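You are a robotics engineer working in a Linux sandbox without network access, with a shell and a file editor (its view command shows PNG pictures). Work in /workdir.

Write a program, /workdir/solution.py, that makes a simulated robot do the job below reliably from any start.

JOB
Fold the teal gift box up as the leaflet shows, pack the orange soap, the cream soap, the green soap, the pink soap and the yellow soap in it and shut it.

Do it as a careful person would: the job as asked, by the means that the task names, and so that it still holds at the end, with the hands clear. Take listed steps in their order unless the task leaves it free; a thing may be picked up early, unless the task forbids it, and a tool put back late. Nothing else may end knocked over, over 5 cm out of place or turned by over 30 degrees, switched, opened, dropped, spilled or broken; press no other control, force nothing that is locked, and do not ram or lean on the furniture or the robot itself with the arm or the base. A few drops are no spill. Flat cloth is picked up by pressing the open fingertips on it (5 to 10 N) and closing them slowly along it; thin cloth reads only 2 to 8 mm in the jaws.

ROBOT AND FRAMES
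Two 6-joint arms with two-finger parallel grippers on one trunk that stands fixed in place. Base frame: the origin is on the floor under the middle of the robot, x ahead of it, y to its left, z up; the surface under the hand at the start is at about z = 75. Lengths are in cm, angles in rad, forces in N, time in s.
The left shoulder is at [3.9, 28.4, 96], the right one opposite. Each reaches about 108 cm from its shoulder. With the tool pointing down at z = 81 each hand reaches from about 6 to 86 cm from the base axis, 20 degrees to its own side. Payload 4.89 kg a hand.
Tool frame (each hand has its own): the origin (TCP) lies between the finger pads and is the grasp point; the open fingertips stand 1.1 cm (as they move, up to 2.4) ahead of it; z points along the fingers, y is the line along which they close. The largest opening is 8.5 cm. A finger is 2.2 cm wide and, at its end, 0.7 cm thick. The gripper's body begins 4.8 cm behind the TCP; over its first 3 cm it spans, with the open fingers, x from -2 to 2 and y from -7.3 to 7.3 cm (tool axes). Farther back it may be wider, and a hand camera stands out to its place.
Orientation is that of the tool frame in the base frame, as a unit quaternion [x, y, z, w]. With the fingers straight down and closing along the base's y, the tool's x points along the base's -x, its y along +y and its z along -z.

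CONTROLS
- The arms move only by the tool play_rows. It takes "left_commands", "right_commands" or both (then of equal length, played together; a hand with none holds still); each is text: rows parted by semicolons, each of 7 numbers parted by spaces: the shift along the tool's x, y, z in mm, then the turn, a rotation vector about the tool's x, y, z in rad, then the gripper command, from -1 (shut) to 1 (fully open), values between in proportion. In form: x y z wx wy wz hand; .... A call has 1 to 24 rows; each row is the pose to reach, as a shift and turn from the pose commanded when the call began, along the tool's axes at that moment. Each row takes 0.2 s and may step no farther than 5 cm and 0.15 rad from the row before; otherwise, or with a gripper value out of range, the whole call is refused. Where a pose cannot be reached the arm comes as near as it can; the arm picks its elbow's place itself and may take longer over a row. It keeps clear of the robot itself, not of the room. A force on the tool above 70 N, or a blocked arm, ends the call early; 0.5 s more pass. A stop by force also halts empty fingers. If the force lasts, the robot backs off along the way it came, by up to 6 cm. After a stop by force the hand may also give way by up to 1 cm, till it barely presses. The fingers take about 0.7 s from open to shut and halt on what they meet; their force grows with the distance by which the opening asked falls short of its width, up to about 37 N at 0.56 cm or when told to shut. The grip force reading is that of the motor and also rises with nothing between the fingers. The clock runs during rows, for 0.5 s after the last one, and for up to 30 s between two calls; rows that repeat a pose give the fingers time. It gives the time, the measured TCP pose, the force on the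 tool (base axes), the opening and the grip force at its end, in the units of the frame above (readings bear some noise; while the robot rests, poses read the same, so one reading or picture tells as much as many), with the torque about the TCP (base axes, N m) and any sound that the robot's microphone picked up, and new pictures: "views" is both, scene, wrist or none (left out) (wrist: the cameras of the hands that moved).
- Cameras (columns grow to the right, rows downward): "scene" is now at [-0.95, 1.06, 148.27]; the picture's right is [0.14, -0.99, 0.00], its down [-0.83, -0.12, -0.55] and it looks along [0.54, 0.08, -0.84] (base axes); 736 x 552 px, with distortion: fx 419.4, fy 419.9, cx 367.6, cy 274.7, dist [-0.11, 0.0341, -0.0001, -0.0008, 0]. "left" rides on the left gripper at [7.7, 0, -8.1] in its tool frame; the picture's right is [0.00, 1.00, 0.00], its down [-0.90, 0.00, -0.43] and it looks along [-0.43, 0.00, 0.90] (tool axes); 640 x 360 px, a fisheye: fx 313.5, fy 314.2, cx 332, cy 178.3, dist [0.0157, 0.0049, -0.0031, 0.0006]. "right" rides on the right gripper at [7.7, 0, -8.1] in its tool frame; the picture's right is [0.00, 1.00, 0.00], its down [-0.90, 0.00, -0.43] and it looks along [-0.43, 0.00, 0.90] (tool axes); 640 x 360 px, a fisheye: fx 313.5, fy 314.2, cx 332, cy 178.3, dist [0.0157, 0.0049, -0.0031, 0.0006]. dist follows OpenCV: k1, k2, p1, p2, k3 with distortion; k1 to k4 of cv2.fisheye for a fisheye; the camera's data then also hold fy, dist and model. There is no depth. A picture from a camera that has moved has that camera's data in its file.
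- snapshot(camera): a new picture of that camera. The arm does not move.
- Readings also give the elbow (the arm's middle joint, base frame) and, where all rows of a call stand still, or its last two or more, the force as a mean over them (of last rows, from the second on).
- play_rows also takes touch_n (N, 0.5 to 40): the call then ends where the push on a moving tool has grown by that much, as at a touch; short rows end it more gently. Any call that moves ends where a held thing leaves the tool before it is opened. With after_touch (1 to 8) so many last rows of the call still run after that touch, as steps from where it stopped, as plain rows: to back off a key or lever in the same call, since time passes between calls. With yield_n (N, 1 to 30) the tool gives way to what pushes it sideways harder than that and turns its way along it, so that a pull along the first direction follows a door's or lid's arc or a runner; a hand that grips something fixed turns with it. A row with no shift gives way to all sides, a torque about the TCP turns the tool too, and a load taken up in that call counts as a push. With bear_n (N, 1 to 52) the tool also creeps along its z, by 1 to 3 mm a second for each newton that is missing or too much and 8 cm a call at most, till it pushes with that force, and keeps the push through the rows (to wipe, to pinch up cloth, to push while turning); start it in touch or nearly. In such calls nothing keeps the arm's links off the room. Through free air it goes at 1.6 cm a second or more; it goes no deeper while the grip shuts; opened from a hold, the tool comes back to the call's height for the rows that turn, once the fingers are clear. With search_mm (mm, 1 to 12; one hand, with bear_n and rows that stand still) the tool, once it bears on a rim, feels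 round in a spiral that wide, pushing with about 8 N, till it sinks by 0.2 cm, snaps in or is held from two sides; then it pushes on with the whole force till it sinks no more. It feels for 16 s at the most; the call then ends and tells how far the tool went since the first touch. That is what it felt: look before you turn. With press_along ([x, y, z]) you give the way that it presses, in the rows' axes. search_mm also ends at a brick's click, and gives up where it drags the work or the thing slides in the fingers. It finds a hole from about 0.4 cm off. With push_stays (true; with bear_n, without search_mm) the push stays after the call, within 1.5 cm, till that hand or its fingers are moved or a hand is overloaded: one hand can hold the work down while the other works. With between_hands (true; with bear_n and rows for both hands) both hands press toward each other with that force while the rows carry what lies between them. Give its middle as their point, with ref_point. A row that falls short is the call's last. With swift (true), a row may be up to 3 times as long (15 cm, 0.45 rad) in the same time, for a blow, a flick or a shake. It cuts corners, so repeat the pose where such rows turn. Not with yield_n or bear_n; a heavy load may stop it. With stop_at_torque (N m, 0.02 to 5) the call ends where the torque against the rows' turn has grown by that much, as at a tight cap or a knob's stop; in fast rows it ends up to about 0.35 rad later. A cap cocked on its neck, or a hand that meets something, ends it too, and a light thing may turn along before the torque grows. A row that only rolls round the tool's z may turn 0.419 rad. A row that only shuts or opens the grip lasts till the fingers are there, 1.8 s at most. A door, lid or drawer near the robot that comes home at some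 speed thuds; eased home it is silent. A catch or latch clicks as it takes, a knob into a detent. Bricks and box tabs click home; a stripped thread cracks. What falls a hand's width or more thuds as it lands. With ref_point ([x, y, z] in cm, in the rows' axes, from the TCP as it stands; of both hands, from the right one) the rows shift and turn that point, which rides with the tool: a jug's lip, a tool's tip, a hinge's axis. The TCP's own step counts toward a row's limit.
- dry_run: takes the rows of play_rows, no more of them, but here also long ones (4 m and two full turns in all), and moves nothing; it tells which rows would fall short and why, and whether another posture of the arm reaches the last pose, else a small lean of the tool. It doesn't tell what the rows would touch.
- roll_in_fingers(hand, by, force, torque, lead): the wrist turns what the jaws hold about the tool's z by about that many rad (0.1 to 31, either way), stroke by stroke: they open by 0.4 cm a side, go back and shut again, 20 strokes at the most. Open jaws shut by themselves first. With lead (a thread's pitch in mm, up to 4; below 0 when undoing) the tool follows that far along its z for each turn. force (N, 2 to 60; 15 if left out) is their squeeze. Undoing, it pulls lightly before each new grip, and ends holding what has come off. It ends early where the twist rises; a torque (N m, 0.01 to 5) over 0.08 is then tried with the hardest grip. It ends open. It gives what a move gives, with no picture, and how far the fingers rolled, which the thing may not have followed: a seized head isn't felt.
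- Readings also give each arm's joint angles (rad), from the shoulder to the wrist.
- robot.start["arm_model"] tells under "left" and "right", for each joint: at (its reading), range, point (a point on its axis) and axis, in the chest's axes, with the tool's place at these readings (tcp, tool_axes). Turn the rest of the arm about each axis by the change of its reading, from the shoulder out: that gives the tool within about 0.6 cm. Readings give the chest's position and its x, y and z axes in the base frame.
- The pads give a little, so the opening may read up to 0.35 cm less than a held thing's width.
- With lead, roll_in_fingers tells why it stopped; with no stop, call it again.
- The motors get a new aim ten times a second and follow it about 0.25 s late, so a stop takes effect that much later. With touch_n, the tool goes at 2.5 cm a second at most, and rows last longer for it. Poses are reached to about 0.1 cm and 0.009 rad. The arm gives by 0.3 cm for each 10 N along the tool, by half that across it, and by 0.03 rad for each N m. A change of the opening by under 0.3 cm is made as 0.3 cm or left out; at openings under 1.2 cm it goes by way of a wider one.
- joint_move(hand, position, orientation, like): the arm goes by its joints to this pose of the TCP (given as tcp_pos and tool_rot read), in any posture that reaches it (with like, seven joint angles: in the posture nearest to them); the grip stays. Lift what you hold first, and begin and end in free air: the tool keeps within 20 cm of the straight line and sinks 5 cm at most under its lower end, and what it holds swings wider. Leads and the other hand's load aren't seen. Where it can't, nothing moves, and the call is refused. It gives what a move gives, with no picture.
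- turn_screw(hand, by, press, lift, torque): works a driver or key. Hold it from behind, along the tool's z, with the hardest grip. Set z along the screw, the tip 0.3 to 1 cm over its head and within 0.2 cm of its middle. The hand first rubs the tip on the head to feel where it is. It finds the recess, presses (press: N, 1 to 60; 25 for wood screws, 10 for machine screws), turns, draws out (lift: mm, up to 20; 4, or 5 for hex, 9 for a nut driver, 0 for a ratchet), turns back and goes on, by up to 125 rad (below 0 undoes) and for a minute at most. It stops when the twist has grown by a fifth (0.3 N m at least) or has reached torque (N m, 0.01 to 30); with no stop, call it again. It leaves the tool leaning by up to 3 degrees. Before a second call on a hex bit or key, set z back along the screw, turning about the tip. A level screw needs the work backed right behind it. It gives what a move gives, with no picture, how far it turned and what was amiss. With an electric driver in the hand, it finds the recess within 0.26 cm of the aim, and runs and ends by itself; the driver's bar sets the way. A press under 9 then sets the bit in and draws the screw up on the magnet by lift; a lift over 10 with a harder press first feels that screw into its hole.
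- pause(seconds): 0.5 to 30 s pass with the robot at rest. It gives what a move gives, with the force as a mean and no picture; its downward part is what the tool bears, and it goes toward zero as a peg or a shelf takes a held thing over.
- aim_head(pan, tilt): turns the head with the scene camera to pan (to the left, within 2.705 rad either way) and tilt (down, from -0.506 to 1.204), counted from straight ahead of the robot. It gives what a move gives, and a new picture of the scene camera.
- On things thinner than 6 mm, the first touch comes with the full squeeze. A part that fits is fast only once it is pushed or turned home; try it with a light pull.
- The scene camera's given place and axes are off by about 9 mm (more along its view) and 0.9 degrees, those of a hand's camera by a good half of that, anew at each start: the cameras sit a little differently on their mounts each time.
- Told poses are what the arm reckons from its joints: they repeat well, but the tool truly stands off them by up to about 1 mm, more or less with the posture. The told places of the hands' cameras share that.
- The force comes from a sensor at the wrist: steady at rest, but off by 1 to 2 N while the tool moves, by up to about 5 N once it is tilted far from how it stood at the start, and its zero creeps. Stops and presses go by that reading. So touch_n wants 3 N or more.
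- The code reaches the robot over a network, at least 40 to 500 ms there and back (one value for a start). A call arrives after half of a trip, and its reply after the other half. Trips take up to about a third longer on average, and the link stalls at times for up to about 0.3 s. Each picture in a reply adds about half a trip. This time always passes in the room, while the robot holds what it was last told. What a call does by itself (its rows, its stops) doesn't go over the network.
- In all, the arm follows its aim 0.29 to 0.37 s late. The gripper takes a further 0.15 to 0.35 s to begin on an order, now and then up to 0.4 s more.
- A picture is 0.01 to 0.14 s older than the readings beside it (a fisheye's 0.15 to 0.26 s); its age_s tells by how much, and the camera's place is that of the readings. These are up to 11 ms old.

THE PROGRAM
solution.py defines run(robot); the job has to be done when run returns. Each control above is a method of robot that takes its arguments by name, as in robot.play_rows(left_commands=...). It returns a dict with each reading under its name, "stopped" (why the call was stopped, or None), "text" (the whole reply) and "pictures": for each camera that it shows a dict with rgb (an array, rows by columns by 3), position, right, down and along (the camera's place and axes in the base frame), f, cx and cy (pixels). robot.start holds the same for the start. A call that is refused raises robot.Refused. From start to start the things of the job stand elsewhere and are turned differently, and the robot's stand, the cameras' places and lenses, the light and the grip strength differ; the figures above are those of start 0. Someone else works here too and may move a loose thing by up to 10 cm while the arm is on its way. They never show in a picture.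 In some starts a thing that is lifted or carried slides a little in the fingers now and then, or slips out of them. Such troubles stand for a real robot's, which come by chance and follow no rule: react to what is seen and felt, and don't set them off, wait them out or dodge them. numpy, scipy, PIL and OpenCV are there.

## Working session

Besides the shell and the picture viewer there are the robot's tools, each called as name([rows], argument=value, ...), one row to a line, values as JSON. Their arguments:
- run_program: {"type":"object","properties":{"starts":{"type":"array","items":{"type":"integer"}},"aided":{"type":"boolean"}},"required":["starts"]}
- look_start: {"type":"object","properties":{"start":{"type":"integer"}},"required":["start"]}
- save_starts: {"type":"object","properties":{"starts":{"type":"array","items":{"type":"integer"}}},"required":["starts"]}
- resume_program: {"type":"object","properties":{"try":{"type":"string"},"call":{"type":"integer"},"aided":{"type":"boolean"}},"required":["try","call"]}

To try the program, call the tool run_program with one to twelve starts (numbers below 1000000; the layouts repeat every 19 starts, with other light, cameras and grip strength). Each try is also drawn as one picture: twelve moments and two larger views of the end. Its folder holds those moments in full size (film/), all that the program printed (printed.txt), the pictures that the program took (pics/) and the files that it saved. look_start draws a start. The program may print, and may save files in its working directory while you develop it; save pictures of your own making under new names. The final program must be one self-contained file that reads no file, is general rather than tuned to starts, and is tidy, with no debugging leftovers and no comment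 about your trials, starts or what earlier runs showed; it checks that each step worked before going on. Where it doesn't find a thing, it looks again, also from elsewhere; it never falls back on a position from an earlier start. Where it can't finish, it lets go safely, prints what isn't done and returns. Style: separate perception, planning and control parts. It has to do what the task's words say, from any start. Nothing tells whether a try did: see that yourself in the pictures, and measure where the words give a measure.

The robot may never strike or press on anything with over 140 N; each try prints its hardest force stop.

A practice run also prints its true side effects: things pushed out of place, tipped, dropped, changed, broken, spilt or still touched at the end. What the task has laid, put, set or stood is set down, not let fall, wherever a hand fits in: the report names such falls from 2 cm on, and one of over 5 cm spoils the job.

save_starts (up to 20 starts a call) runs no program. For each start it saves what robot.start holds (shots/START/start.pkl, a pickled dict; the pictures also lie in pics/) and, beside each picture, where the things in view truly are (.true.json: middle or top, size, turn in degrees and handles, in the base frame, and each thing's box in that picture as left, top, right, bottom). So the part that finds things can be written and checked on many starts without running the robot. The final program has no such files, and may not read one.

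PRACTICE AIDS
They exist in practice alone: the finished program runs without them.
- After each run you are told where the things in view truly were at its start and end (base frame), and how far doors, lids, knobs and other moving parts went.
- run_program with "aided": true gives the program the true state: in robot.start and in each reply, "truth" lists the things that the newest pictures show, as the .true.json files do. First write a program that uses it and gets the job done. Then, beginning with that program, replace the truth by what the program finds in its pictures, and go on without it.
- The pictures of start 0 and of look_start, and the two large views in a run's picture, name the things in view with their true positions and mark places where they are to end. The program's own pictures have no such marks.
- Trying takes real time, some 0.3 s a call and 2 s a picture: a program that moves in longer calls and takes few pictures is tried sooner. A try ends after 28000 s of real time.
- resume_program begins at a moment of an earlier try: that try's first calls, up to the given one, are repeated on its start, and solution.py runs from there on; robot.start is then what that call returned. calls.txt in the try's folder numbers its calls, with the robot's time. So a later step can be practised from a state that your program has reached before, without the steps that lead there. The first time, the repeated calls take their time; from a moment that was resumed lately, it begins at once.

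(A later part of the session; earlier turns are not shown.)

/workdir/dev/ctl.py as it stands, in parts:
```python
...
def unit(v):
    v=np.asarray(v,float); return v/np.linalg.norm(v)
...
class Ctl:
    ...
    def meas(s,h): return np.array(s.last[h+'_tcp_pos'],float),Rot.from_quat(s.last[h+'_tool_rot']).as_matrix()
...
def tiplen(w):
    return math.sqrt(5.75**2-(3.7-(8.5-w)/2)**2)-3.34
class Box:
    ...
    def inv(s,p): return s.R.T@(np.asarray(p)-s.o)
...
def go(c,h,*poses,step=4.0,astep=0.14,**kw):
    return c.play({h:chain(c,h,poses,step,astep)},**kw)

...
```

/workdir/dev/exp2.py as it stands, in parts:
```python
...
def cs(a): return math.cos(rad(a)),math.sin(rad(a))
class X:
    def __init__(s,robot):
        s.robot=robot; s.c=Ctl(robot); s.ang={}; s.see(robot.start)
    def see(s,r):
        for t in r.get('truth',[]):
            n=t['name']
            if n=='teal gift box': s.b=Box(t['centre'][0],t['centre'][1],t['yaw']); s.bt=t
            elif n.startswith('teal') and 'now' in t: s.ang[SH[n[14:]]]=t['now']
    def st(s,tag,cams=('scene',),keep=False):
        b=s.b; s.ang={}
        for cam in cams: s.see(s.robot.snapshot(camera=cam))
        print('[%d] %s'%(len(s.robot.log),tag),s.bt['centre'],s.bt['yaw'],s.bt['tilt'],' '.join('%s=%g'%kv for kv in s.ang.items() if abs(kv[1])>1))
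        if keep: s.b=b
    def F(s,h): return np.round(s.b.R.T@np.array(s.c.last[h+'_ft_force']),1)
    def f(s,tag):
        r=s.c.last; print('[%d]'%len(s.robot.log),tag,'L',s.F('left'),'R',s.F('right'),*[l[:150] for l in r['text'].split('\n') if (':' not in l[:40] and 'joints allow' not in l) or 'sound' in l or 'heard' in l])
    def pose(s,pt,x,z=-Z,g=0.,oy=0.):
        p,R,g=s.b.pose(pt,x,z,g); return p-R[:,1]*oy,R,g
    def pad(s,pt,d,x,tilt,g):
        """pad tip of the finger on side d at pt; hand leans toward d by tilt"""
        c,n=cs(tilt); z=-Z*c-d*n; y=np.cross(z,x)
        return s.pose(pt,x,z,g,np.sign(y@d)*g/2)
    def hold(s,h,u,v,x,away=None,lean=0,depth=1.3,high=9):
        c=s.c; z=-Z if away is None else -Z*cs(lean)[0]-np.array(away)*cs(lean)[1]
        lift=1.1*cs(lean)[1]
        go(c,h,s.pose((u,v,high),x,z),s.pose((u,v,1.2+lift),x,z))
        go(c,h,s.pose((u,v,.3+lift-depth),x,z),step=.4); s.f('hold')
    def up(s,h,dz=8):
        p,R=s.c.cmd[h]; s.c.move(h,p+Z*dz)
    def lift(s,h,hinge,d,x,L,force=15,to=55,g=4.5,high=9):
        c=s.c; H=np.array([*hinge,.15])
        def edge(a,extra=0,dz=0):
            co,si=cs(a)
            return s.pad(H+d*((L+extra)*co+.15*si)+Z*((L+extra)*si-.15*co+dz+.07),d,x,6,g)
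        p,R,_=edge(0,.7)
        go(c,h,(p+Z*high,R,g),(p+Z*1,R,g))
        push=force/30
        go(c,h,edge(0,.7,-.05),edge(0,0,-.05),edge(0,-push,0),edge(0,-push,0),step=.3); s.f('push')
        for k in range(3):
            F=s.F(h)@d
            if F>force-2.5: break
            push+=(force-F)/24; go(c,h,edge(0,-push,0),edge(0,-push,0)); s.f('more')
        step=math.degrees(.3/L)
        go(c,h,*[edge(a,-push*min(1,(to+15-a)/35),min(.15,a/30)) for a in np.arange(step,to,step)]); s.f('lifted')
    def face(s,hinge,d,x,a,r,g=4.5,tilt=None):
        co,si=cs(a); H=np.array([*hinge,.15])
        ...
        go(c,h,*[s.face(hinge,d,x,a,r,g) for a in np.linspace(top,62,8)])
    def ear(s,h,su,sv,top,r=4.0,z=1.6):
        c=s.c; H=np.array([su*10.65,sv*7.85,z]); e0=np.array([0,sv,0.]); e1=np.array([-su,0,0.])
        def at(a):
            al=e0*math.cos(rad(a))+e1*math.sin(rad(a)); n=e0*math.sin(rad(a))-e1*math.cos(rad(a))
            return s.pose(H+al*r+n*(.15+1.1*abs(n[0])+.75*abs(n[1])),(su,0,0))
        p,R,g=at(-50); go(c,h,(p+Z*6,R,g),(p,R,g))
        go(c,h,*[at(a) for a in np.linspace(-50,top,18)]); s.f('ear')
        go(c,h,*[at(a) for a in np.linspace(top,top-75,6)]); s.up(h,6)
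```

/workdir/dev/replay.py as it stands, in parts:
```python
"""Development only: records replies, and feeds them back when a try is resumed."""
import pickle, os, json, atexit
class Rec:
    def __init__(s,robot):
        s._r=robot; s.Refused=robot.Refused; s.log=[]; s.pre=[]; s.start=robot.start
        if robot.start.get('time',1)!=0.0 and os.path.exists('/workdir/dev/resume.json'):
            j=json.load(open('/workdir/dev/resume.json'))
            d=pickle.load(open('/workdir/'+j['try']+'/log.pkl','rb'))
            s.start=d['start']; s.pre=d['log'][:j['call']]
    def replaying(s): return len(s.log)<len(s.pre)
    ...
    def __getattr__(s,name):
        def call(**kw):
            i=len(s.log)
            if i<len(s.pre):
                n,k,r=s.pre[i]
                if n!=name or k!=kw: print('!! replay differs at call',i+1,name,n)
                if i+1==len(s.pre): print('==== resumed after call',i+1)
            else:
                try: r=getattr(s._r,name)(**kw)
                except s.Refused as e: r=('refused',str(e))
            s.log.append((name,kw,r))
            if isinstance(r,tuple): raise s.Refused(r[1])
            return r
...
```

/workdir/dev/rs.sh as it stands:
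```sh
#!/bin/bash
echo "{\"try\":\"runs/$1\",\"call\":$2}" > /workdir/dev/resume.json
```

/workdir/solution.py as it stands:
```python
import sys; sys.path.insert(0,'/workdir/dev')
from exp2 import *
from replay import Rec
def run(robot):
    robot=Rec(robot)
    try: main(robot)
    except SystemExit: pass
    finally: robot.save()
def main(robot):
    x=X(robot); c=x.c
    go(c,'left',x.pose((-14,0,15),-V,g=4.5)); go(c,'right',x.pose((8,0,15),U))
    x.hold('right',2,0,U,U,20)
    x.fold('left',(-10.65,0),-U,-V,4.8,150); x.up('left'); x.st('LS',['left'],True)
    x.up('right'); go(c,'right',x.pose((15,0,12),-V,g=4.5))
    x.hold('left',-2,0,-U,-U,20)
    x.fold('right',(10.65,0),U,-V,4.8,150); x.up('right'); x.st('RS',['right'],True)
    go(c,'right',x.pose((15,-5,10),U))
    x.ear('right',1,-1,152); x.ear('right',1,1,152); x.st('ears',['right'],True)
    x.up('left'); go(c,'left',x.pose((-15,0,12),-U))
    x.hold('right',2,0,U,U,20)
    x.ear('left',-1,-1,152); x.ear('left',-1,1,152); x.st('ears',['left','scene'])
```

run_program(starts=[4], aided=true)

```text
start 4: the program ran to its end; ended at 103 s after 48 calls; force stops 0; side effects: soap box is still touched; picture: runs/018_start4/film.png
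truly, at the start (base frame, cm): teal gift box middle [47.3, 5.0, 75.1], turned -92.0 degrees; orange soap middle [43.2, -36.1, 76.8], turned 4.0 degrees; teal gift box inside top [47.4, 4.9, 75.3], turned -92.0 degrees; cream soap middle [53.1, -32.0, 76.8], turned -3.0 degrees; green soap middle [43.1, -28.1, 76.8], turned -1.0 degrees; pink soap middle [53.0, -24.0, 76.8], turned 6.0 degrees; yellow soap middle [43.0, -20.1, 76.8], turned 2.0 degrees; clothes peg jaw middle [63.3, -57.9, 86.0], turned to -0.0 degrees (shut 0.0, open 18.0); clothes peg middle [59.9, -57.9, 86.0], turned -92.0 degrees; clothes peg jaw middle [58.9, -57.9, 86.0], turned to -0.0 degrees (shut 0.0, open 18.0); clothes peg middle [64.4, -57.9, 86.0], turned -91.0 degrees; clothes peg jaw middle [67.2, -57.8, 86.0], turned to -0.0 degrees (shut 0.0, open 18.0); clothes peg middle [56.1, -57.9, 86.0], turned -89.0 degrees; clothes peg middle [68.2, -57.7, 86.0], turned -89.0 degrees; clothes peg jaw middle [55.0, -57.9, 86.0], turned to -0.0 degrees (shut 0.0, open 18.0); clothes peg middle [59.3, -66.5, 86.0], turned -93.0 degrees
truly, at the end (base frame, cm): teal gift box middle [47.4, 5.0, 75.1], turned -92.0 degrees; orange soap middle [43.2, -36.1, 76.8], turned 4.0 degrees; teal gift box inside top [47.6, 5.0, 75.3], turned -92.0 degrees; cream soap middle [53.1, -32.0, 76.8], turned -3.0 degrees; green soap middle [43.1, -28.1, 76.8], turned -1.0 degrees; pink soap middle [53.0, -24.0, 76.8], turned 6.0 degrees; yellow soap middle [43.0, -20.1, 76.8], turned 2.0 degrees; teal gift box right side middle [46.8, -8.0, 75.6], turned to 11.4 degrees (shut 90.0, open 0.0); teal gift box left back ear middle [58.4, 17.6, 75.6], turned to -0.0 degrees (shut 90.0, open 0.0); teal gift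 box front wall middle [36.8, 5.5, 75.2], turned to 0.0 degrees (shut 90.0, open 0.0); teal gift box back wall middle [58.0, 4.6, 75.1], turned to 0.0 degrees (shut 90.0, open 0.0); teal gift box wall top middle [34.1, 5.6, 75.2], turned to -0.0 degrees (shut 90.0, open 0.0); teal gift box right back ear middle [57.4, -8.4, 75.6], turned to 0.0 degrees (shut 90.0, open 0.0); teal gift box left side middle [47.9, 18.0, 75.6], turned to 10.0 degrees (shut 90.0, open 0.0); teal gift box right front ear middle [36.1, -7.5, 75.6], turned to -0.0 degrees (shut 90.0, open 0.0); teal gift box left lid wing middle [68.8, 16.2, 75.2], turned to 0.0 degrees (shut 90.0, open 0.0)
truly, parts that move: clothes peg jaw turns from 0 (shut) to 18 (open) degrees: -0 at the start, -0 to -0 on the way, -0 at the end; clothes peg jaw turns from 0 (shut) to 18 (open) degrees: -0 at the start, -0 to -0 on the way, -0 at the end; clothes peg jaw turns from 0 (shut) to 18 (open) degrees: -0 at the start, -0 to -0 on the way, -0 at the end; clothes peg jaw turns from 0 (shut) to 18 (open) degrees: -0 at the start, -0 to -0 on the way, -0 at the end; teal gift box left side turns from 90 (shut) to 0 (open) degrees: 0 at the start, 0 to 10 on the way, 10 at the end; teal gift box right side turns from 90 (shut) to 0 (open) degrees: 0 at the start, 0 to 11.4 on the way, 11.4 at the end; teal gift box left back ear turns from 90 (shut) to 0 (open) degrees: 0 at the start, 0 to 0 on the way, -0 at the end; teal gift box left front ear turns from 90 (shut) to 0 (open) degrees: -0 at the start, -0 to -0 on the way, -0 at the end
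[4] hold L [0.5 0.  0.4] R [ 3.1 -6.1 29.1]
[6] push L [-10.3   0.4   0.2] R [ 2.9 -6.1 28.9]
[7] more L [-13.8   0.9   0.5] R [ 3.7 -5.7 28.8]
[8] lifted L [-0.2 -0.   0.1] R [ 3.6 -3.9 28.5]
[9] folded L [-0.4  0.2  1.3] R [ 3.4 -4.  28.3]
[12] LS [47.3, 4.9, 75.1] -92.0 0 LS=10
[16] hold L [-1.4 -7.9 35.7] R [-0.3 -0.3  0.5]
[18] push L [-1.4 -7.8 35.6] R [ 9.1  0.3 -0.5]
[19] more L [-1.8 -7.6 35.5] R [12.9 -0.8  0.2]
[20] lifted L [-1.8 -7.  35.2] R [-0.4 -0.1 -0.4]
[21] folded L [-1.9 -6.9 35.6] R [-0.3 -0.2  0.1]
[24] RS [47.3, 4.9, 75.1] -92.0 0 LS=10 RS=11.4
[27] ear L [-1.8 -6.5 34.8] R [-0.3 -0.3 -0.1]
[31] ear L [-1.5 -5.6 34.4] R [-0.5 -0.  -0.4]
[34] ears [47.4, 4.9, 75.1] -92.0 0 LS=10 RS=11.4
[38] hold L [ 0.3  0.  -0.1] R [ 2.5 -6.5 28.6]
[40] ear L [ 0.5 -0.1  0.2] R [ 2.3 -6.6 30.7]
[44] ear L [0.4 0.5 0.1] R [ 2.2 -6.4 31.5]
[48] ears [47.4, 5.0, 75.1] -92.0 0 RS=11.4 LS=10
```

```bash
cd /workdir; python - <<'E'
s=open('dev/exp2.py').read()
s=s.replace("""        go(c,h,*[edge(a,-push*min(1,(to+15-a)/35),min(.15,a/30)) for a in np.arange(step,to,step)]); s.f('lifted')
""","""        if s.diag:
            for a in np.arange(step,to,step):
                go(c,h,edge(a,-push,0)); p,R=c.meas(h); q=s.b.inv(p+R[:,2]*tiplen(g)+R[:,1]*np.sign(R[:,1]@s.b.R@d)*g/2)-H
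                s.see(s.robot.snapshot(camera=h))
                print('a %.1f'%a,'tip r %.2f ang %.1f'%(math.hypot(q@d,q[2]),math.degrees(math.atan2(q[2],q@d))),'true',s.ang.get('LS'),s.F(h),c.last[h+'_opening'],s.bt['centre'])
            raise SystemExit
        go(c,h,*[edge(a,-push*min(1,(to+15-a)/35),min(.15,a/30)) for a in np.arange(step,to,step)]); s.f('lifted')
""").replace("s.ang={}; s.see(robot.start)","s.ang={}; s.see(robot.start); s.diag=True").replace("s.b=Box(t['centre'][0],t['centre'][1],t['yaw']); s.bt=t","s.b=s.b if getattr(s,'diag',0) else Box(t['centre'][0],t['centre'][1],t['yaw']); s.bt=t")
open('dev/exp2.py','w').write(s)
E
dev/rs.sh 018_start4 7
```

```text
(no output)
```

resume_program(try="runs/018_start4", call=7, aided=true)

```text
start 4: the program ran to its end; ended at 32 s after 30 calls; force stops 0; side effects: soap box is still touched; soap box left side is still touched; picture: runs/019_start4/film.png
truly, at the start (base frame, cm): teal gift box middle [47.3, 5.0, 75.1], turned -92.0 degrees; orange soap middle [43.2, -36.1, 76.8], turned 4.0 degrees; teal gift box inside top [47.4, 4.9, 75.3], turned -92.0 degrees; cream soap middle [53.1, -32.0, 76.8], turned -3.0 degrees; green soap middle [43.1, -28.1, 76.8], turned -1.0 degrees; pink soap middle [53.0, -24.0, 76.8], turned 6.0 degrees; yellow soap middle [43.0, -20.1, 76.8], turned 2.0 degrees; clothes peg jaw middle [63.3, -57.9, 86.0], turned to -0.0 degrees (shut 0.0, open 18.0); clothes peg middle [59.9, -57.9, 86.0], turned -92.0 degrees; clothes peg jaw middle [58.9, -57.9, 86.0], turned to -0.0 degrees (shut 0.0, open 18.0); clothes peg middle [64.4, -57.9, 86.0], turned -91.0 degrees; clothes peg jaw middle [67.2, -57.8, 86.0], turned to -0.0 degrees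 (shut 0.0, open 18.0); clothes peg middle [56.1, -57.9, 86.0], turned -89.0 degrees; clothes peg middle [68.2, -57.7, 86.0], turned -89.0 degrees; clothes peg jaw middle [55.0, -57.9, 86.0], turned to -0.0 degrees (shut 0.0, open 18.0); clothes peg middle [59.3, -66.5, 86.0], turned -93.0 degrees
truly, at the end (base frame, cm): teal gift box middle [47.3, 4.9, 75.1], turned -92.0 degrees; orange soap middle [43.2, -36.1, 76.8], turned 4.0 degrees; teal gift box inside top [47.5, 4.9, 75.3], turned -92.0 degrees; cream soap middle [53.1, -32.0, 76.8], turned -3.0 degrees; green soap middle [43.1, -28.1, 76.8], turned -1.0 degrees; pink soap middle [53.0, -24.0, 76.8], turned 6.0 degrees; yellow soap middle [43.0, -20.1, 76.8], turned 2.0 degrees; teal gift box left side middle [47.8, 17.1, 77.0], turned to 49.1 degrees (shut 90.0, open 0.0); teal gift box right side middle [46.8, -8.2, 75.1], turned to 0.0 degrees (shut 90.0, open 0.0); teal gift box back wall middle [57.9, 4.4, 75.1], turned to 0.0 degrees (shut 90.0, open 0.0); teal gift box left back ear middle [58.4, 16.6, 77.0], turned to 0.0 degrees (shut 90.0, open 0.0); teal gift box front wall middle [36.8, 5.3, 75.1], turned to -0.0 degrees (shut 90.0, open 0.0); teal gift box left front ear middle [37.1, 17.6, 77.0], turned to -0.0 degrees (shut 90.0, open 0.0); teal gift box wall top middle [34.0, 5.5, 75.2], turned to -0.0 degrees (shut 90.0, open 0.0); teal gift box right back ear middle [57.3, -8.6, 75.1], turned to 0.0 degrees (shut 90.0, open 0.0); teal gift box right front ear middle [36.0, -7.7, 75.2], turned to 0.0 degrees (shut 90.0, open 0.0)
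truly, parts that move: clothes peg jaw turns from 0 (shut) to 18 (open) degrees: -0 at the start, -0 to -0 on the way, -0 at the end; clothes peg jaw turns from 0 (shut) to 18 (open) degrees: -0 at the start, -0 to -0 on the way, -0 at the end; clothes peg jaw turns from 0 (shut) to 18 (open) degrees: -0 at the start, -0 to -0 on the way, -0 at the end; clothes peg jaw turns from 0 (shut) to 18 (open) degrees: -0 at the start, -0 to -0 on the way, -0 at the end; teal gift box left side turns from 90 (shut) to 0 (open) degrees: 0 at the start, 0 to 49.1 on the way, 49.1 at the end; teal gift box right side turns from 90 (shut) to 0 (open) degrees: 0 at the start, 0 to 0 on the way, 0 at the end; teal gift box left back ear turns from 90 (shut) to 0 (open) degrees: 0 at the start, 0 to 0 on the way, 0 at the end; teal gift box left front ear turns from 90 (shut) to 0 (open) degrees: -0 at the start, -0 to -0 on the way, -0 at the end
[4] hold L [0.5 0.  0.4] R [ 3.1 -6.1 29.1]
[6] push L [-10.3   0.4   0.2] R [ 2.9 -6.1 28.9]
==== resumed after call 7
[7] more L [-13.8   0.9   0.5] R [ 3.7 -5.7 28.8]
a 3.6 tip r 4.54 ang 1.9 true 3.1 [-13.4   0.5   0.3] 4.72 [47.3, 4.9, 75.1]
a 7.2 tip r 4.55 ang 6.0 true 7.0 [-12.9  -0.2  -0.3] 4.72 [47.3, 4.9, 75.1]
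a 10.7 tip r 4.49 ang 8.9 true 9.5 [-13.    0.4  -1.1] 4.72 [47.3, 4.9, 75.1]
a 14.3 tip r 4.49 ang 12.1 true 12.7 [-13.1   0.9  -0.8] 4.72 [47.3, 4.9, 75.1]
a 17.9 tip r 4.49 ang 14.4 true 14.7 [-12.7   1.   -1.2] 4.72 [47.3, 4.9, 75.1]
a 21.5 tip r 4.51 ang 18.4 true 18.2 [-11.7   1.1  -1.1] 4.68 [47.3, 4.9, 75.1]
a 25.1 tip r 4.49 ang 22.7 true 22.2 [-11.7   1.2  -0.2] 4.68 [47.3, 4.9, 75.1]
a 28.6 tip r 4.50 ang 25.9 true 25.2 [-10.8   1.3   0.5] 4.68 [47.3, 4.9, 75.1]
a 32.2 tip r 4.50 ang 29.3 true 28.5 [-10.3   1.1   0.4] 4.68 [47.3, 4.9, 75.1]
a 35.8 tip r 4.47 ang 32.8 true 31.8 [-10.7  -0.1   1.9] 4.68 [47.3, 4.9, 75.1]
a 39.4 tip r 4.50 ang 36.0 true 34.5 [-11.4   0.1   2.4] 4.68 [47.3, 4.9, 75.1]
a 43.0 tip r 4.50 ang 39.5 true 37.9 [-10.8   0.8   3. ] 4.68 [47.3, 4.9, 75.1]
a 46.6 tip r 4.50 ang 43.6 true 41.8 [-10.3   0.4   3.2] 4.68 [47.3, 4.9, 75.1]
a 50.1 tip r 4.49 ang 46.8 true 45.0 [-9.7 -0.8  3.9] 4.68 [47.3, 4.9, 75.1]
a 53.7 tip r 4.55 ang 51.5 true 49.1 [-9.5 -0.1  5. ] 4.68 [47.3, 4.9, 75.1]
```

```bash
cd /workdir; python - <<'E'
s=open('dev/exp2.py').read()
i=s.index("    def lift("); j=s.index("    def ear(")
s=s[:i]+'''    def lift(s,h,hinge,d,x,L,force=15,to=46,g=4.5,high=9):
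        c=s.c; H=np.array([*hinge,.15])
        def edge(a,extra=0,dz=0):
            co,si=cs(a)
            return s.pad(H+d*((L+extra)*co+.15*si)+Z*((L+extra)*si-.15*co+dz+.07),d,x,6,g)
        p,R,_=edge(0,.7)
        go(c,h,(p+Z*high,R,g),(p+Z*1,R,g)); w0=c.last[h+'_opening']
        push=force/22
        go(c,h,edge(0,.7,-.05),edge(0,0,-.05),edge(0,-push,0),edge(0,-push,0),step=.3); s.f('push %.2f %.2f'%(w0,c.last[h+'_opening']))
        for k in range(3):
            F=s.F(h)@d
            if F>force-2: break
            push+=(force-F)/20; go(c,h,edge(0,-push,0),edge(0,-push,0)); s.f('more')
        step=math.degrees(.3/L)
        go(c,h,*[edge(a,-push) for a in np.arange(step,to,step)]); s.f('lifted')
        go(c,h,*[edge(a,-push) for a in np.linspace(to,to*.5,4)],edge(to*.5,1.2))
    def face(s,hinge,d,x,a,r,g=4.5,tilt=25):
        co,si=cs(a); H=np.array([*hinge,.15])
        return s.pad(H+d*(r*co+.15*si)+Z*(r*si-.15*co),d,x,tilt,g)
    def fold(s,h,hinge,d,x,L,top,force=15,g=4.5):
        c=s.c; s.lift(h,hinge,d,x,L,force,g=g); r=L-1.0; H=np.array([*hinge,0])
        go(c,h,s.pad(H+d*(L+1.2)+Z*1.2,d,x,25,g),s.pad(H+d*(L+.6)+Z*.4,d,x,25,g),s.pad(H+d*(L-.7)+Z*.4,d,x,25,g),step=.7)
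        go(c,h,*[s.face(hinge,d,x,a,r,g) for a in np.linspace(20,top,14)],step=1); s.f('folded')
        go(c,h,*[s.face(hinge,d,x,a,r,g) for a in np.linspace(top,62,8)])
'''+s[j:]
s=s.replace("; s.diag=True","")
open('dev/exp2.py','w').write(s)
E
dev/rs.sh 018_start4 4
```

```text
(no output)
```

resume_program(try="runs/018_start4", call=4, aided=true)

```text
start 4: the program ran to its end; ended at 110 s after 47 calls; force stops 0; side effects: soap box is still touched; picture: runs/020_start4/film.png
truly, at the start (base frame, cm): teal gift box middle [47.3, 5.0, 75.1], turned -92.0 degrees; orange soap middle [43.2, -36.1, 76.8], turned 4.0 degrees; teal gift box inside top [47.4, 4.9, 75.3], turned -92.0 degrees; cream soap middle [53.1, -32.0, 76.8], turned -3.0 degrees; green soap middle [43.1, -28.1, 76.8], turned -1.0 degrees; pink soap middle [53.0, -24.0, 76.8], turned 6.0 degrees; yellow soap middle [43.0, -20.1, 76.8], turned 2.0 degrees; clothes peg jaw middle [63.3, -57.9, 86.0], turned to -0.0 degrees (shut 0.0, open 18.0); clothes peg middle [59.9, -57.9, 86.0], turned -92.0 degrees; clothes peg jaw middle [58.9, -57.9, 86.0], turned to -0.0 degrees (shut 0.0, open 18.0); clothes peg middle [64.4, -57.9, 86.0], turned -91.0 degrees; clothes peg jaw middle [67.2, -57.8, 86.0], turned to -0.0 degrees (shut 0.0, open 18.0); clothes peg middle [56.1, -57.9, 86.0], turned -89.0 degrees; clothes peg middle [68.2, -57.7, 86.0], turned -89.0 degrees; clothes peg jaw middle [55.0, -57.9, 86.0], turned to -0.0 degrees (shut 0.0, open 18.0); clothes peg middle [59.3, -66.5, 86.0], turned -93.0 degrees
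truly, at the end (base frame, cm): teal gift box middle [47.4, 5.0, 75.1], turned -92.0 degrees; orange soap middle [43.2, -36.1, 76.8], turned 4.0 degrees; teal gift box inside top [47.6, 5.0, 75.3], turned -92.0 degrees; cream soap middle [53.1, -32.0, 76.8], turned -3.0 degrees; green soap middle [43.1, -28.1, 76.8], turned -1.0 degrees; pink soap middle [53.0, -24.0, 76.8], turned 6.0 degrees; yellow soap middle [43.0, -20.1, 76.8], turned 2.0 degrees; teal gift box left back ear middle [56.3, 13.6, 78.3], turned to 75.2 degrees (shut 90.0, open 0.0); teal gift box right side middle [46.9, -6.5, 77.4], turned to 70.4 degrees (shut 90.0, open 0.0); teal gift box right front ear middle [38.5, -3.4, 78.4], turned to 75.8 degrees (shut 90.0, open 0.0); teal gift box right back ear middle [55.6, -4.4, 78.3], turned to 74.4 degrees (shut 90.0, open 0.0); teal gift box back wall middle [58.0, 4.5, 75.1], turned to 0.0 degrees (shut 90.0, open 0.0); teal gift box front wall middle [36.9, 5.4, 75.2], turned to 0.0 degrees (shut 90.0, open 0.0); teal gift box left side middle [47.9, 16.5, 77.4], turned to 69.9 degrees (shut 90.0, open 0.0); teal gift box wall top middle [34.1, 5.5, 75.2], turned to -0.0 degrees (shut 90.0, open 0.0); teal gift box left front ear middle [39.2, 14.2, 78.4], turned to 73.9 degrees (shut 90.0, open 0.0)
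truly, parts that move: clothes peg jaw turns from 0 (shut) to 18 (open) degrees: -0 at the start, -0 to -0 on the way, -0 at the end; clothes peg jaw turns from 0 (shut) to 18 (open) degrees: -0 at the start, -0 to -0 on the way, -0 at the end; clothes peg jaw turns from 0 (shut) to 18 (open) degrees: -0 at the start, -0 to -0 on the way, -0 at the end; clothes peg jaw turns from 0 (shut) to 18 (open) degrees: -0 at the start, -0 to -0 on the way, -0 at the end; teal gift box left side turns from 90 (shut) to 0 (open) degrees: 0 at the start, 0 to 140 on the way, 69.9 at the end; teal gift box right side turns from 90 (shut) to 0 (open) degrees: 0 at the start, 0 to 140.1 on the way, 70.4 at the end; teal gift box left back ear turns from 90 (shut) to 0 (open) degrees: 0 at the start, -9.4 to 146.4 on the way, 75.2 at the end; teal gift box left front ear turns from 90 (shut) to 0 (open) degrees: -0 at the start, -9.4 to 144.5 on the way, 73.9 at the end
==== resumed after call 4
[4] hold L [0.5 0.  0.4] R [ 3.1 -6.1 29.1]
[6] push 4.52 4.72 L [-14.8  -1.2   0.4] R [ 3.8 -5.8 28.8]
[7] lifted L [-10.9   0.1   3. ] R [ 4.3 -4.  28.6]
[10] folded L [-7.2 -0.2 11.4] R [ 4.  -3.3 28.4]
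[13] LS [47.3, 4.9, 75.1] -92.0 0 LS=71.9
[17] hold L [-1.3 -8.  35.9] R [-0.1 -0.5 -0.5]
[19] push 4.52 4.72 L [-1.8 -7.5 35.9] R [13.  -0.7  0.2]
[20] more L [-2.3 -7.2 35.9] R [13.7 -0.8  0.2]
[21] lifted L [-3.  -6.7 35.4] R [12.4  1.   3.6]
[24] folded L [-3.7 -6.3 35.3] R [ 7.1 -1.5  9.4]
[27] RS [47.4, 5.0, 75.1] -92.0 0 LS=71.8 RS=71.9
[30] ear L [-3.2 -6.1 35.6] R [-1.1 -0.1  0.4]
[34] ear L [-2.9 -5.4 35.5] R [-0.7  0.5  0.1]
[37] ears [47.4, 4.9, 75.1] -92.0 0 RB=74.4 LS=71.8 RS=70.4 RF=75.8
[41] hold L [0.4 0.2 0. ] R [ 2.3 -6.6 28.6]
[43] ear L [ 1.  -0.6  0.1] R [ 2.5 -4.2 27.9]
[47] ear L [ 0.4  0.7 -0.3] R [ 2.  -6.1 28.3]
[51] ears [47.4, 5.0, 75.1] -92.0 0 LB=75.2 RS=70.4 RF=75.8 RB=74.4 LS=69.9 LF=73.9
```

```bash
cd /workdir; python - <<'E'
s=open('solution.py').read()
s+='''    x.up('right'); go(c,'right',x.pose((6,-12,14),U,g=4.5))
    aw=unit((-1,1,0)); x.hold('left',-3,3,aw,aw,20)
    h='right'; H=(0,-8.15); H3=np.array([0,-8.15,0]); d=-V; L=10; g=4.5
    x.lift(h,H,d,U,L,force=11,to=42,high=12); x.st('FW1',['right'],True)
    go(c,h,x.pad(H3+d*(L+1.2)+Z*1.2,d,U,25,g),x.pad(H3+d*(L+.6)+Z*.5,d,U,25,g),x.pad(H3+d*(L-.7)+Z*.5,d,U,25,g),step=.7)
    go(c,h,*[x.face(H,d,U,a,8.8,g) for a in np.linspace(12,92,14)],step=1.2); x.f('up'); x.st('FW2',['right'],True)
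    go(c,h,*[x.face(H,d,U,a,8.8,g) for a in np.linspace(92,20,10)],x.face(H,d,U,20,12.5,g)); x.st('FW3',['right','scene'],True)
    def inner(v,z,g): return x.pad(np.array([0,v,z]),V,U,0,g)
    go(c,h,inner(-20,8,5.5),inner(-20,3,5.5))
    go(c,h,*[inner(-8.15-8.6*cs(a)[0]-.9,.15+8.6*cs(a)[1],5.5) for a in np.linspace(20,90,10)],step=1.2); x.f('up'); x.st('FW4',['right'],True)
    go(c,h,*[inner(-8.15+3.9*cs(a)[1]-.85*cs(a)[0],5.1+3.7*cs(a)[0],5.5) for a in np.linspace(10,90,9)]); x.f('over'); x.st('FW5',['right','scene'],True)
    for a in (105,120,135,150,165,180):
        v=-7.5+3.3*cs(a)[1]-.15*cs(a)[0]; z=4.95+3.3*cs(a)[0]+.15*cs(a)[1]; w=v+8.3+np.interp(a,[90,135,180],[.8,.1,-.3])
        go(c,h,inner(v,z,w),inner(v,z,w),inner(v,z,w)); x.f('roll %d w %.2f'%(a,c.last['right_opening'])); x.st('',['right'],True)
    go(c,h,inner(-6,1.8,3.5),inner(-6,1.8,3.5),inner(-6,1.8,3.5)); x.up(h,8); x.st('end',['right','scene'])
'''
open('solution.py','w').write(s)
E
dev/rs.sh 020_start4 51
```

```text
(no output)
```

resume_program(try="runs/020_start4", call=51, aided=true)

```text
start 4: the program ran to its end; ended at 162 s after 38 calls; force stops 0; side effects: soap box is still touched; picture: runs/021_start4/film.png
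truly, at the start (base frame, cm): teal gift box middle [47.3, 5.0, 75.1], turned -92.0 degrees; orange soap middle [43.2, -36.1, 76.8], turned 4.0 degrees; teal gift box inside top [47.4, 4.9, 75.3], turned -92.0 degrees; cream soap middle [53.1, -32.0, 76.8], turned -3.0 degrees; green soap middle [43.1, -28.1, 76.8], turned -1.0 degrees; pink soap middle [53.0, -24.0, 76.8], turned 6.0 degrees; yellow soap middle [43.0, -20.1, 76.8], turned 2.0 degrees; clothes peg jaw middle [63.3, -57.9, 86.0], turned to -0.0 degrees (shut 0.0, open 18.0); clothes peg middle [59.9, -57.9, 86.0], turned -92.0 degrees; clothes peg jaw middle [58.9, -57.9, 86.0], turned to -0.0 degrees (shut 0.0, open 18.0); clothes peg middle [64.4, -57.9, 86.0], turned -91.0 degrees; clothes peg jaw middle [67.2, -57.8, 86.0], turned to -0.0 degrees (shut 0.0, open 18.0); clothes peg middle [56.1, -57.9, 86.0], turned -89.0 degrees; clothes peg middle [68.2, -57.7, 86.0], turned -89.0 degrees; clothes peg jaw middle [55.0, -57.9, 86.0], turned to -0.0 degrees (shut 0.0, open 18.0); clothes peg middle [59.3, -66.5, 86.0], turned -93.0 degrees
truly, at the end (base frame, cm): teal gift box middle [47.7, 4.9, 75.1], turned -92.0 degrees; orange soap middle [43.2, -36.1, 76.8], turned 4.0 degrees; teal gift box inside top [47.9, 4.9, 75.3], turned -92.0 degrees; cream soap middle [53.1, -32.0, 76.8], turned -3.0 degrees; green soap middle [43.1, -28.1, 76.8], turned -1.0 degrees; pink soap middle [53.0, -24.0, 76.8], turned 6.0 degrees; yellow soap middle [43.0, -20.1, 76.8], turned 2.0 degrees; teal gift box left back ear middle [56.6, 13.6, 78.3], turned to 75.2 degrees (shut 90.0, open 0.0); teal gift box back wall middle [58.3, 4.5, 75.1], turned to 0.0 degrees (shut 90.0, open 0.0); teal gift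 box left side middle [48.2, 16.4, 77.4], turned to 69.9 degrees (shut 90.0, open 0.0); teal gift box front wall middle [37.1, 5.4, 75.2], turned to 0.2 degrees (shut 90.0, open 0.0); teal gift box right front ear middle [38.8, -3.5, 78.4], turned to 75.8 degrees (shut 90.0, open 0.0); teal gift box left front ear middle [39.4, 14.1, 78.4], turned to 73.9 degrees (shut 90.0, open 0.0); teal gift box wall top middle [34.4, 5.5, 75.2], turned to -0.3 degrees (shut 90.0, open 0.0); teal gift box right back ear middle [55.9, -4.4, 78.3], turned to 74.3 degrees (shut 90.0, open 0.0); teal gift box inner wall middle [31.7, 5.6, 75.2], turned to -0.1 degrees (shut 90.0, open 0.0)
truly, parts that move: clothes peg jaw turns from 0 (shut) to 18 (open) degrees: -0 at the start, -0 to -0 on the way, -0 at the end; clothes peg jaw turns from 0 (shut) to 18 (open) degrees: -0 at the start, -0 to -0 on the way, -0 at the end; clothes peg jaw turns from 0 (shut) to 18 (open) degrees: -0 at the start, -0 to -0 on the way, -0 at the end; clothes peg jaw turns from 0 (shut) to 18 (open) degrees: -0 at the start, -0 to -0 on the way, -0 at the end; teal gift box left side turns from 90 (shut) to 0 (open) degrees: 0 at the start, 0 to 140 on the way, 69.9 at the end; teal gift box right side turns from 90 (shut) to 0 (open) degrees: 0 at the start, 0 to 140.1 on the way, 70.4 at the end; teal gift box left back ear turns from 90 (shut) to 0 (open) degrees: 0 at the start, -9.4 to 146.4 on the way, 75.2 at the end; teal gift box left front ear turns from 90 (shut) to 0 (open) degrees: -0 at the start, -9.4 to 144.5 on the way, 73.9 at the end
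 push 4.52 4.72 L [-14.8  -1.2   0.4] R [ 3.8 -5.8 28.8]
[7] lifted L [-10.9   0.1   3. ] R [ 4.3 -4.  28.6]
[10] folded L [-7.2 -0.2 11.4] R [ 4.  -3.3 28.4]
[13] LS [47.3, 4.9, 75.1] -92.0 0 LS=71.9
[17] hold L [-1.3 -8.  35.9] R [-0.1 -0.5 -0.5]
[19] push 4.52 4.72 L [-1.8 -7.5 35.9] R [13.  -0.7  0.2]
[20] more L [-2.3 -7.2 35.9] R [13.7 -0.8  0.2]
[21] lifted L [-3.  -6.7 35.4] R [12.4  1.   3.6]
[24] folded L [-3.7 -6.3 35.3] R [ 7.1 -1.5  9.4]
[27] RS [47.4, 5.0, 75.1] -92.0 0 LS=71.8 RS=71.9
[30] ear L [-3.2 -6.1 35.6] R [-1.1 -0.1  0.4]
[34] ear L [-2.9 -5.4 35.5] R [-0.7  0.5  0.1]
[37] ears [47.4, 4.9, 75.1] -92.0 0 RB=74.4 LS=71.8 RS=70.4 RF=75.8
[41] hold L [0.4 0.2 0. ] R [ 2.3 -6.6 28.6]
[43] ear L [ 1.  -0.6  0.1] R [ 2.5 -4.2 27.9]
[47] ear L [ 0.4  0.7 -0.3] R [ 2.  -6.1 28.3]
==== resumed after call 51
[51] ears [47.4, 5.0, 75.1] -92.0 0 LB=75.2 RS=70.4 RF=75.8 RB=74.4 LS=69.9 LF=73.9
[55] hold L [-3.2 -9.9 37.1] R [-0.2  0.1 -0.1]
[57] push 4.44 4.56 L [-2.7 -5.2 35.3] R [ 0.2 -8.9  0.2]
[58] more L [-2.6 -4.2 35. ] R [  0.  -10.    0.3]
[59] lifted L [-2.2 -3.1 34.8] R [-0.6 -0.2 -0.5]
[61] FW1 [47.7, 5.0, 75.1] -92.0 0 LB=75.2 LS=69.9 RF=75.8 LF=73.9 RB=74.3
[63] up L [-2.3 -2.7 35. ] R [-1.  -0.5 -0.1]
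[64] FW2 [47.7, 4.9, 75.1] -92.0 0 LB=75.2 LS=69.9 RF=75.8 LF=73.9 RB=74.3
[67] FW3 [47.7, 4.9, 75.1] -92.0 0 LB=75.2 LS=69.9 LF=73.9 RB=74.3 RF=75.8
[69] up L [-1.9 -2.8 35.2] R [-0.3 -0.4 -0.1]
[70] FW4 [47.7, 4.9, 75.1] -92.0 0 LB=75.2 LS=69.9 RF=75.8 LF=73.9 RB=74.3
[71] over L [-1.8 -2.7 35. ] R [ 0.1 -0.1  0.1]
[73] FW5 [47.7, 4.9, 75.1] -92.0 0 LB=75.2 LS=69.9 RF=75.8 LF=73.9 RB=74.3
[74] roll 105 w 4.56 L [-1.9 -2.6 34.7] R [-0.2 -0.7  0.5]
[75]  [47.7, 4.9, 75.1] -92.0 0 LB=75.2 LS=69.9 RF=75.8 LF=73.9 RB=74.3
[76] roll 120 w 4.04 L [-1.9 -2.5 34.9] R [-0.3 -0.2  0.2]
[77]  [47.7, 4.9, 75.1] -92.0 0 LB=75.2 LS=69.9 RF=75.8 LF=73.9 RB=74.3
[78] roll 135 w 3.36 L [-2.1 -2.4 34.7] R [-0.3 -0.1  0.1]
[79]  [47.7, 4.9, 75.1] -92.0 0 LB=75.2 LS=69.9 RF=75.8 LF=73.9 RB=74.3
[80] roll 150 w 2.56 L [-2.  -2.5 34.7] R [-0.2 -0.3 -0.2]
[81]  [47.7, 4.9, 75.1] -92.0 0 LB=75.2 LS=69.9 RF=75.8 LF=73.9 RB=74.3
[82] roll 165 w 1.64 L [-1.9 -2.5 34.8] R [-0.5 -0.6  0.3]
[83]  [47.7, 4.9, 75.1] -92.0 0 LB=75.2 LS=69.9 RF=75.8 LF=73.9 RB=74.3
[84] roll 180 w 0.72 L [-1.9 -2.4 34.8] R [-0.6 -0.1 -0.3]
[85]  [47.7, 4.9, 75.1] -92.0 0 LB=75.2 LS=69.9 RF=75.8 LF=73.9 RB=74.3
[89] end [47.7, 4.9, 75.1] -92.0 0 LB=75.2 LS=69.9 RF=75.8 LF=73.9 RB=74.3
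```

```bash
cd /workdir; python - <<'E'
s=open('dev/exp2.py').read()
s+='''    def lift2(s,h,hinge,d,x,L,force=15,to=46,g=4.5,high=9,name='FW',tilt=6,step=.6):
        c=s.c; H=np.array([*hinge,.15])
        def edge(a,extra=0,dz=0):
            co,si=cs(a)
            return s.pad(H+d*((L+extra)*co+.15*si)+Z*((L+extra)*si-.15*co+dz+.07),d,x,tilt,g)
        p,R,_=edge(0,.7)
        if not s.robot.replaying() or 1:
            go(c,h,(p+Z*high,R,g),(p+Z*1,R,g)); w0=c.last[h+'_opening']
            push=force/22
            go(c,h,edge(0,.7,-.05),edge(0,0,-.05),edge(0,-push,0),edge(0,-push,0),step=.3); s.f('push %.2f %.2f'%(w0,c.last[h+'_opening']))
        for k in range(4):
            F=s.F(h)@d
            if F>force-2: break
            push+=(force-F)/20; go(c,h,edge(0,-push,0),edge(0,-push,0)); s.f('more')
        da=math.degrees(step/L)
        for a in np.arange(da,to+da/2,da):
            go(c,h,edge(a-da/2,-push),edge(a,-push)); co,si=cs(a); F=s.F(h); N=F@(d*co+Z*si); T=F@(d*si-Z*co)
            s.see(s.robot.snapshot(camera=h),False)
            print('a %.1f N %.1f T %.1f push %.2f'%(a,N,T,push),{k:s.ang.get(k) for k in name.split()},s.bt['centre'])
            if N<2: raise SystemExit
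            push+=(force-N)/25
        go(c,h,*[edge(a,-push) for a in np.linspace(to,to*.5,4)],edge(to*.5,1.2))
'''
s=s.replace("def see(s,r):","def see(s,r,move=True):").replace("s.b=s.b if getattr(s,'diag',0) else","s.b=s.b if not move else")
open('dev/exp2.py','w').write(s)
s=open('solution.py').read()
s=s.replace("x.lift(h,H,d,U,L,force=11,to=42,high=12)","x.lift2(h,H,d,U,L,force=11,to=42,high=12,name='FW WT IW')")
open('solution.py','w').write(s)
s=open('dev/replay.py').read()
s=s.replace("if i+1==len(s.pre): print('==== resumed after call',i+1)","if i+1==len(s.pre): sys.stdout=s.out; print('==== resumed after call',i+1)").replace("if n!=name or k!=kw: print(","if n!=name or k!=kw: print(file=s.out,end=' ');s.out.write('!! differs %d '%(i+1)) and 0 and print(").replace("s.pre=d['log'][:j['call']]","s.pre=d['log'][:j['call']]; s.out=sys.stdout; sys.stdout=open(os.devnull,'w')").replace("import pickle,","import sys, pickle,")
open('dev/replay.py','w').write(s)
E
dev/rs.sh 021_start4 55
```

```text
(no output)
```

resume_program(try="runs/021_start4", call=55, aided=true)

```text
start 4: the program ran to its end; ended at 134 s after 20 calls; force stops 0; side effects: soap box is still touched; picture: runs/022_start4/film.png
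truly, at the start (base frame, cm): teal gift box middle [47.3, 5.0, 75.1], turned -92.0 degrees; orange soap middle [43.2, -36.1, 76.8], turned 4.0 degrees; teal gift box inside top [47.4, 4.9, 75.3], turned -92.0 degrees; cream soap middle [53.1, -32.0, 76.8], turned -3.0 degrees; green soap middle [43.1, -28.1, 76.8], turned -1.0 degrees; pink soap middle [53.0, -24.0, 76.8], turned 6.0 degrees; yellow soap middle [43.0, -20.1, 76.8], turned 2.0 degrees; clothes peg jaw middle [63.3, -57.9, 86.0], turned to -0.0 degrees (shut 0.0, open 18.0); clothes peg middle [59.9, -57.9, 86.0], turned -92.0 degrees; clothes peg jaw middle [58.9, -57.9, 86.0], turned to -0.0 degrees (shut 0.0, open 18.0); clothes peg middle [64.4, -57.9, 86.0], turned -91.0 degrees; clothes peg jaw middle [67.2, -57.8, 86.0], turned to -0.0 degrees (shut 0.0, open 18.0); clothes peg middle [56.1, -57.9, 86.0], turned -89.0 degrees; clothes peg middle [68.2, -57.7, 86.0], turned -89.0 degrees; clothes peg jaw middle [55.0, -57.9, 86.0], turned to -0.0 degrees (shut 0.0, open 18.0); clothes peg middle [59.3, -66.5, 86.0], turned -93.0 degrees
truly, at the end (base frame, cm): teal gift box middle [47.8, 4.9, 75.1], turned -92.0 degrees; orange soap middle [43.2, -36.1, 76.8], turned 4.0 degrees; teal gift box inside top [47.9, 4.9, 75.3], turned -92.0 degrees; cream soap middle [53.1, -32.0, 76.8], turned -3.0 degrees; green soap middle [43.1, -28.1, 76.8], turned -1.0 degrees; pink soap middle [53.0, -24.0, 76.8], turned 6.0 degrees; yellow soap middle [43.0, -20.1, 76.8], turned 2.0 degrees; teal gift box wall top middle [34.5, 5.5, 75.2], turned to 0.4 degrees (shut 90.0, open 0.0); teal gift box inner wall middle [31.8, 5.6, 75.2], turned to -1.1 degrees (shut 90.0, open 0.0); teal gift box left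 back ear middle [56.6, 13.6, 78.3], turned to 75.2 degrees (shut 90.0, open 0.0); teal gift box front wall middle [37.2, 5.4, 75.2], turned to 0.7 degrees (shut 90.0, open 0.0); teal gift box back wall middle [58.3, 4.5, 75.2], turned to 0.0 degrees (shut 90.0, open 0.0); teal gift box left side middle [48.2, 16.4, 77.4], turned to 69.9 degrees (shut 90.0, open 0.0); teal gift box right front ear middle [38.9, -3.5, 78.4], turned to 75.8 degrees (shut 90.0, open 0.0); teal gift box left front ear middle [39.5, 14.1, 78.4], turned to 73.9 degrees (shut 90.0, open 0.0); teal gift box right back ear middle [55.9, -4.4, 78.3], turned to 74.4 degrees (shut 90.0, open 0.0)
truly, parts that move: clothes peg jaw turns from 0 (shut) to 18 (open) degrees: -0 at the start, -0 to -0 on the way, -0 at the end; clothes peg jaw turns from 0 (shut) to 18 (open) degrees: -0 at the start, -0 to -0 on the way, -0 at the end; clothes peg jaw turns from 0 (shut) to 18 (open) degrees: -0 at the start, -0 to -0 on the way, -0 at the end; clothes peg jaw turns from 0 (shut) to 18 (open) degrees: -0 at the start, -0 to -0 on the way, -0 at the end; teal gift box left back ear turns from 90 (shut) to 0 (open) degrees: 75.2 at the start, 75.2 to 75.2 on the way, 75.2 at the end; teal gift box right side turns from 90 (shut) to 0 (open) degrees: 70.4 at the start, 70.4 to 70.4 on the way, 70.4 at the end; teal gift box right front ear turns from 90 (shut) to 0 (open) degrees: 75.8 at the start, 75.8 to 75.8 on the way, 75.8 at the end; teal gift box right back ear turns from 90 (shut) to 0 (open) degrees: 74.4 at the start, 74.4 to 74.4 on the way, 74.4 at the end
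==== resumed after call 55
[55] hold L [-3.2 -9.9 37.1] R [-0.2  0.1 -0.1]
[57] push 4.44 4.56 L [-2.2 -5.4 35.3] R [ 0.  -9.1  0. ]
a 3.4 N 7.9 T 0.6 push 0.50 {'FW': 1.7, 'WT': 1.1, 'IW': 1.0} [47.6, 4.9, 75.1]
a 6.9 N 9.2 T 0.8 push 0.62 {'FW': 3.2, 'WT': 3.4, 'IW': 3.1} [47.6, 4.9, 75.1]
a 10.3 N 9.1 T 1.5 push 0.70 {'FW': 5.0, 'WT': 4.9, 'IW': 4.5} [47.7, 4.9, 75.1]
a 13.8 N 10.0 T 1.0 push 0.77 {'FW': 5.9, 'WT': 7.5, 'IW': 7.0} [47.7, 4.9, 75.1]
a 17.2 N 9.2 T 1.9 push 0.81 {'FW': 7.6, 'WT': 8.8, 'IW': 8.1} [47.7, 4.9, 75.1]
a 20.6 N 9.4 T 1.6 push 0.88 {'FW': 9.1, 'WT': 10.8, 'IW': 10.1} [47.7, 4.9, 75.1]
a 24.1 N 9.7 T 2.0 push 0.95 {'FW': 10.4, 'WT': 12.5, 'IW': 11.6} [47.7, 4.9, 75.1]
a 27.5 N 9.2 T 2.5 push 1.00 {'FW': 12.4, 'WT': 14.4, 'IW': 13.4} [47.7, 4.9, 75.1]
a 30.9 N -0.2 T 0.2 push 1.07 {'FW': 0.7, 'WT': 0.4, 'IW': -1.1} [47.8, 4.9, 75.1]
```

```bash
cd /workdir; python - <<'E'
s=open('dev/exp2.py').read()
s+='''    def brace(s,h,want):
        """want: sideways force on the tool, box axes"""
        for k in range(2):
            e=s.F(h)-np.array(want,float); e[2]=0
            if np.linalg.norm(e)<2.5: break
            p,R=s.c.cmd[h]; q=(p+s.b.R@e/22,R,s.c.grip[h]); go(s.c,h,q,q); s.f('brace')
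'''
open('dev/exp2.py','w').write(s)
s=open('solution.py').read()
s=s.replace("x.lift2(h,H,d,U,L,force=11,to=42,high=12,name='FW WT IW')","x.brace('left',(0,5,0)); x.lift2(h,(0,-13.25),d,U,4.9,force=14,to=60,high=12,name='FW WT IW')")
open('solution.py','w').write(s)
E
dev/rs.sh 021_start4 55
```

```text
(no output)
```

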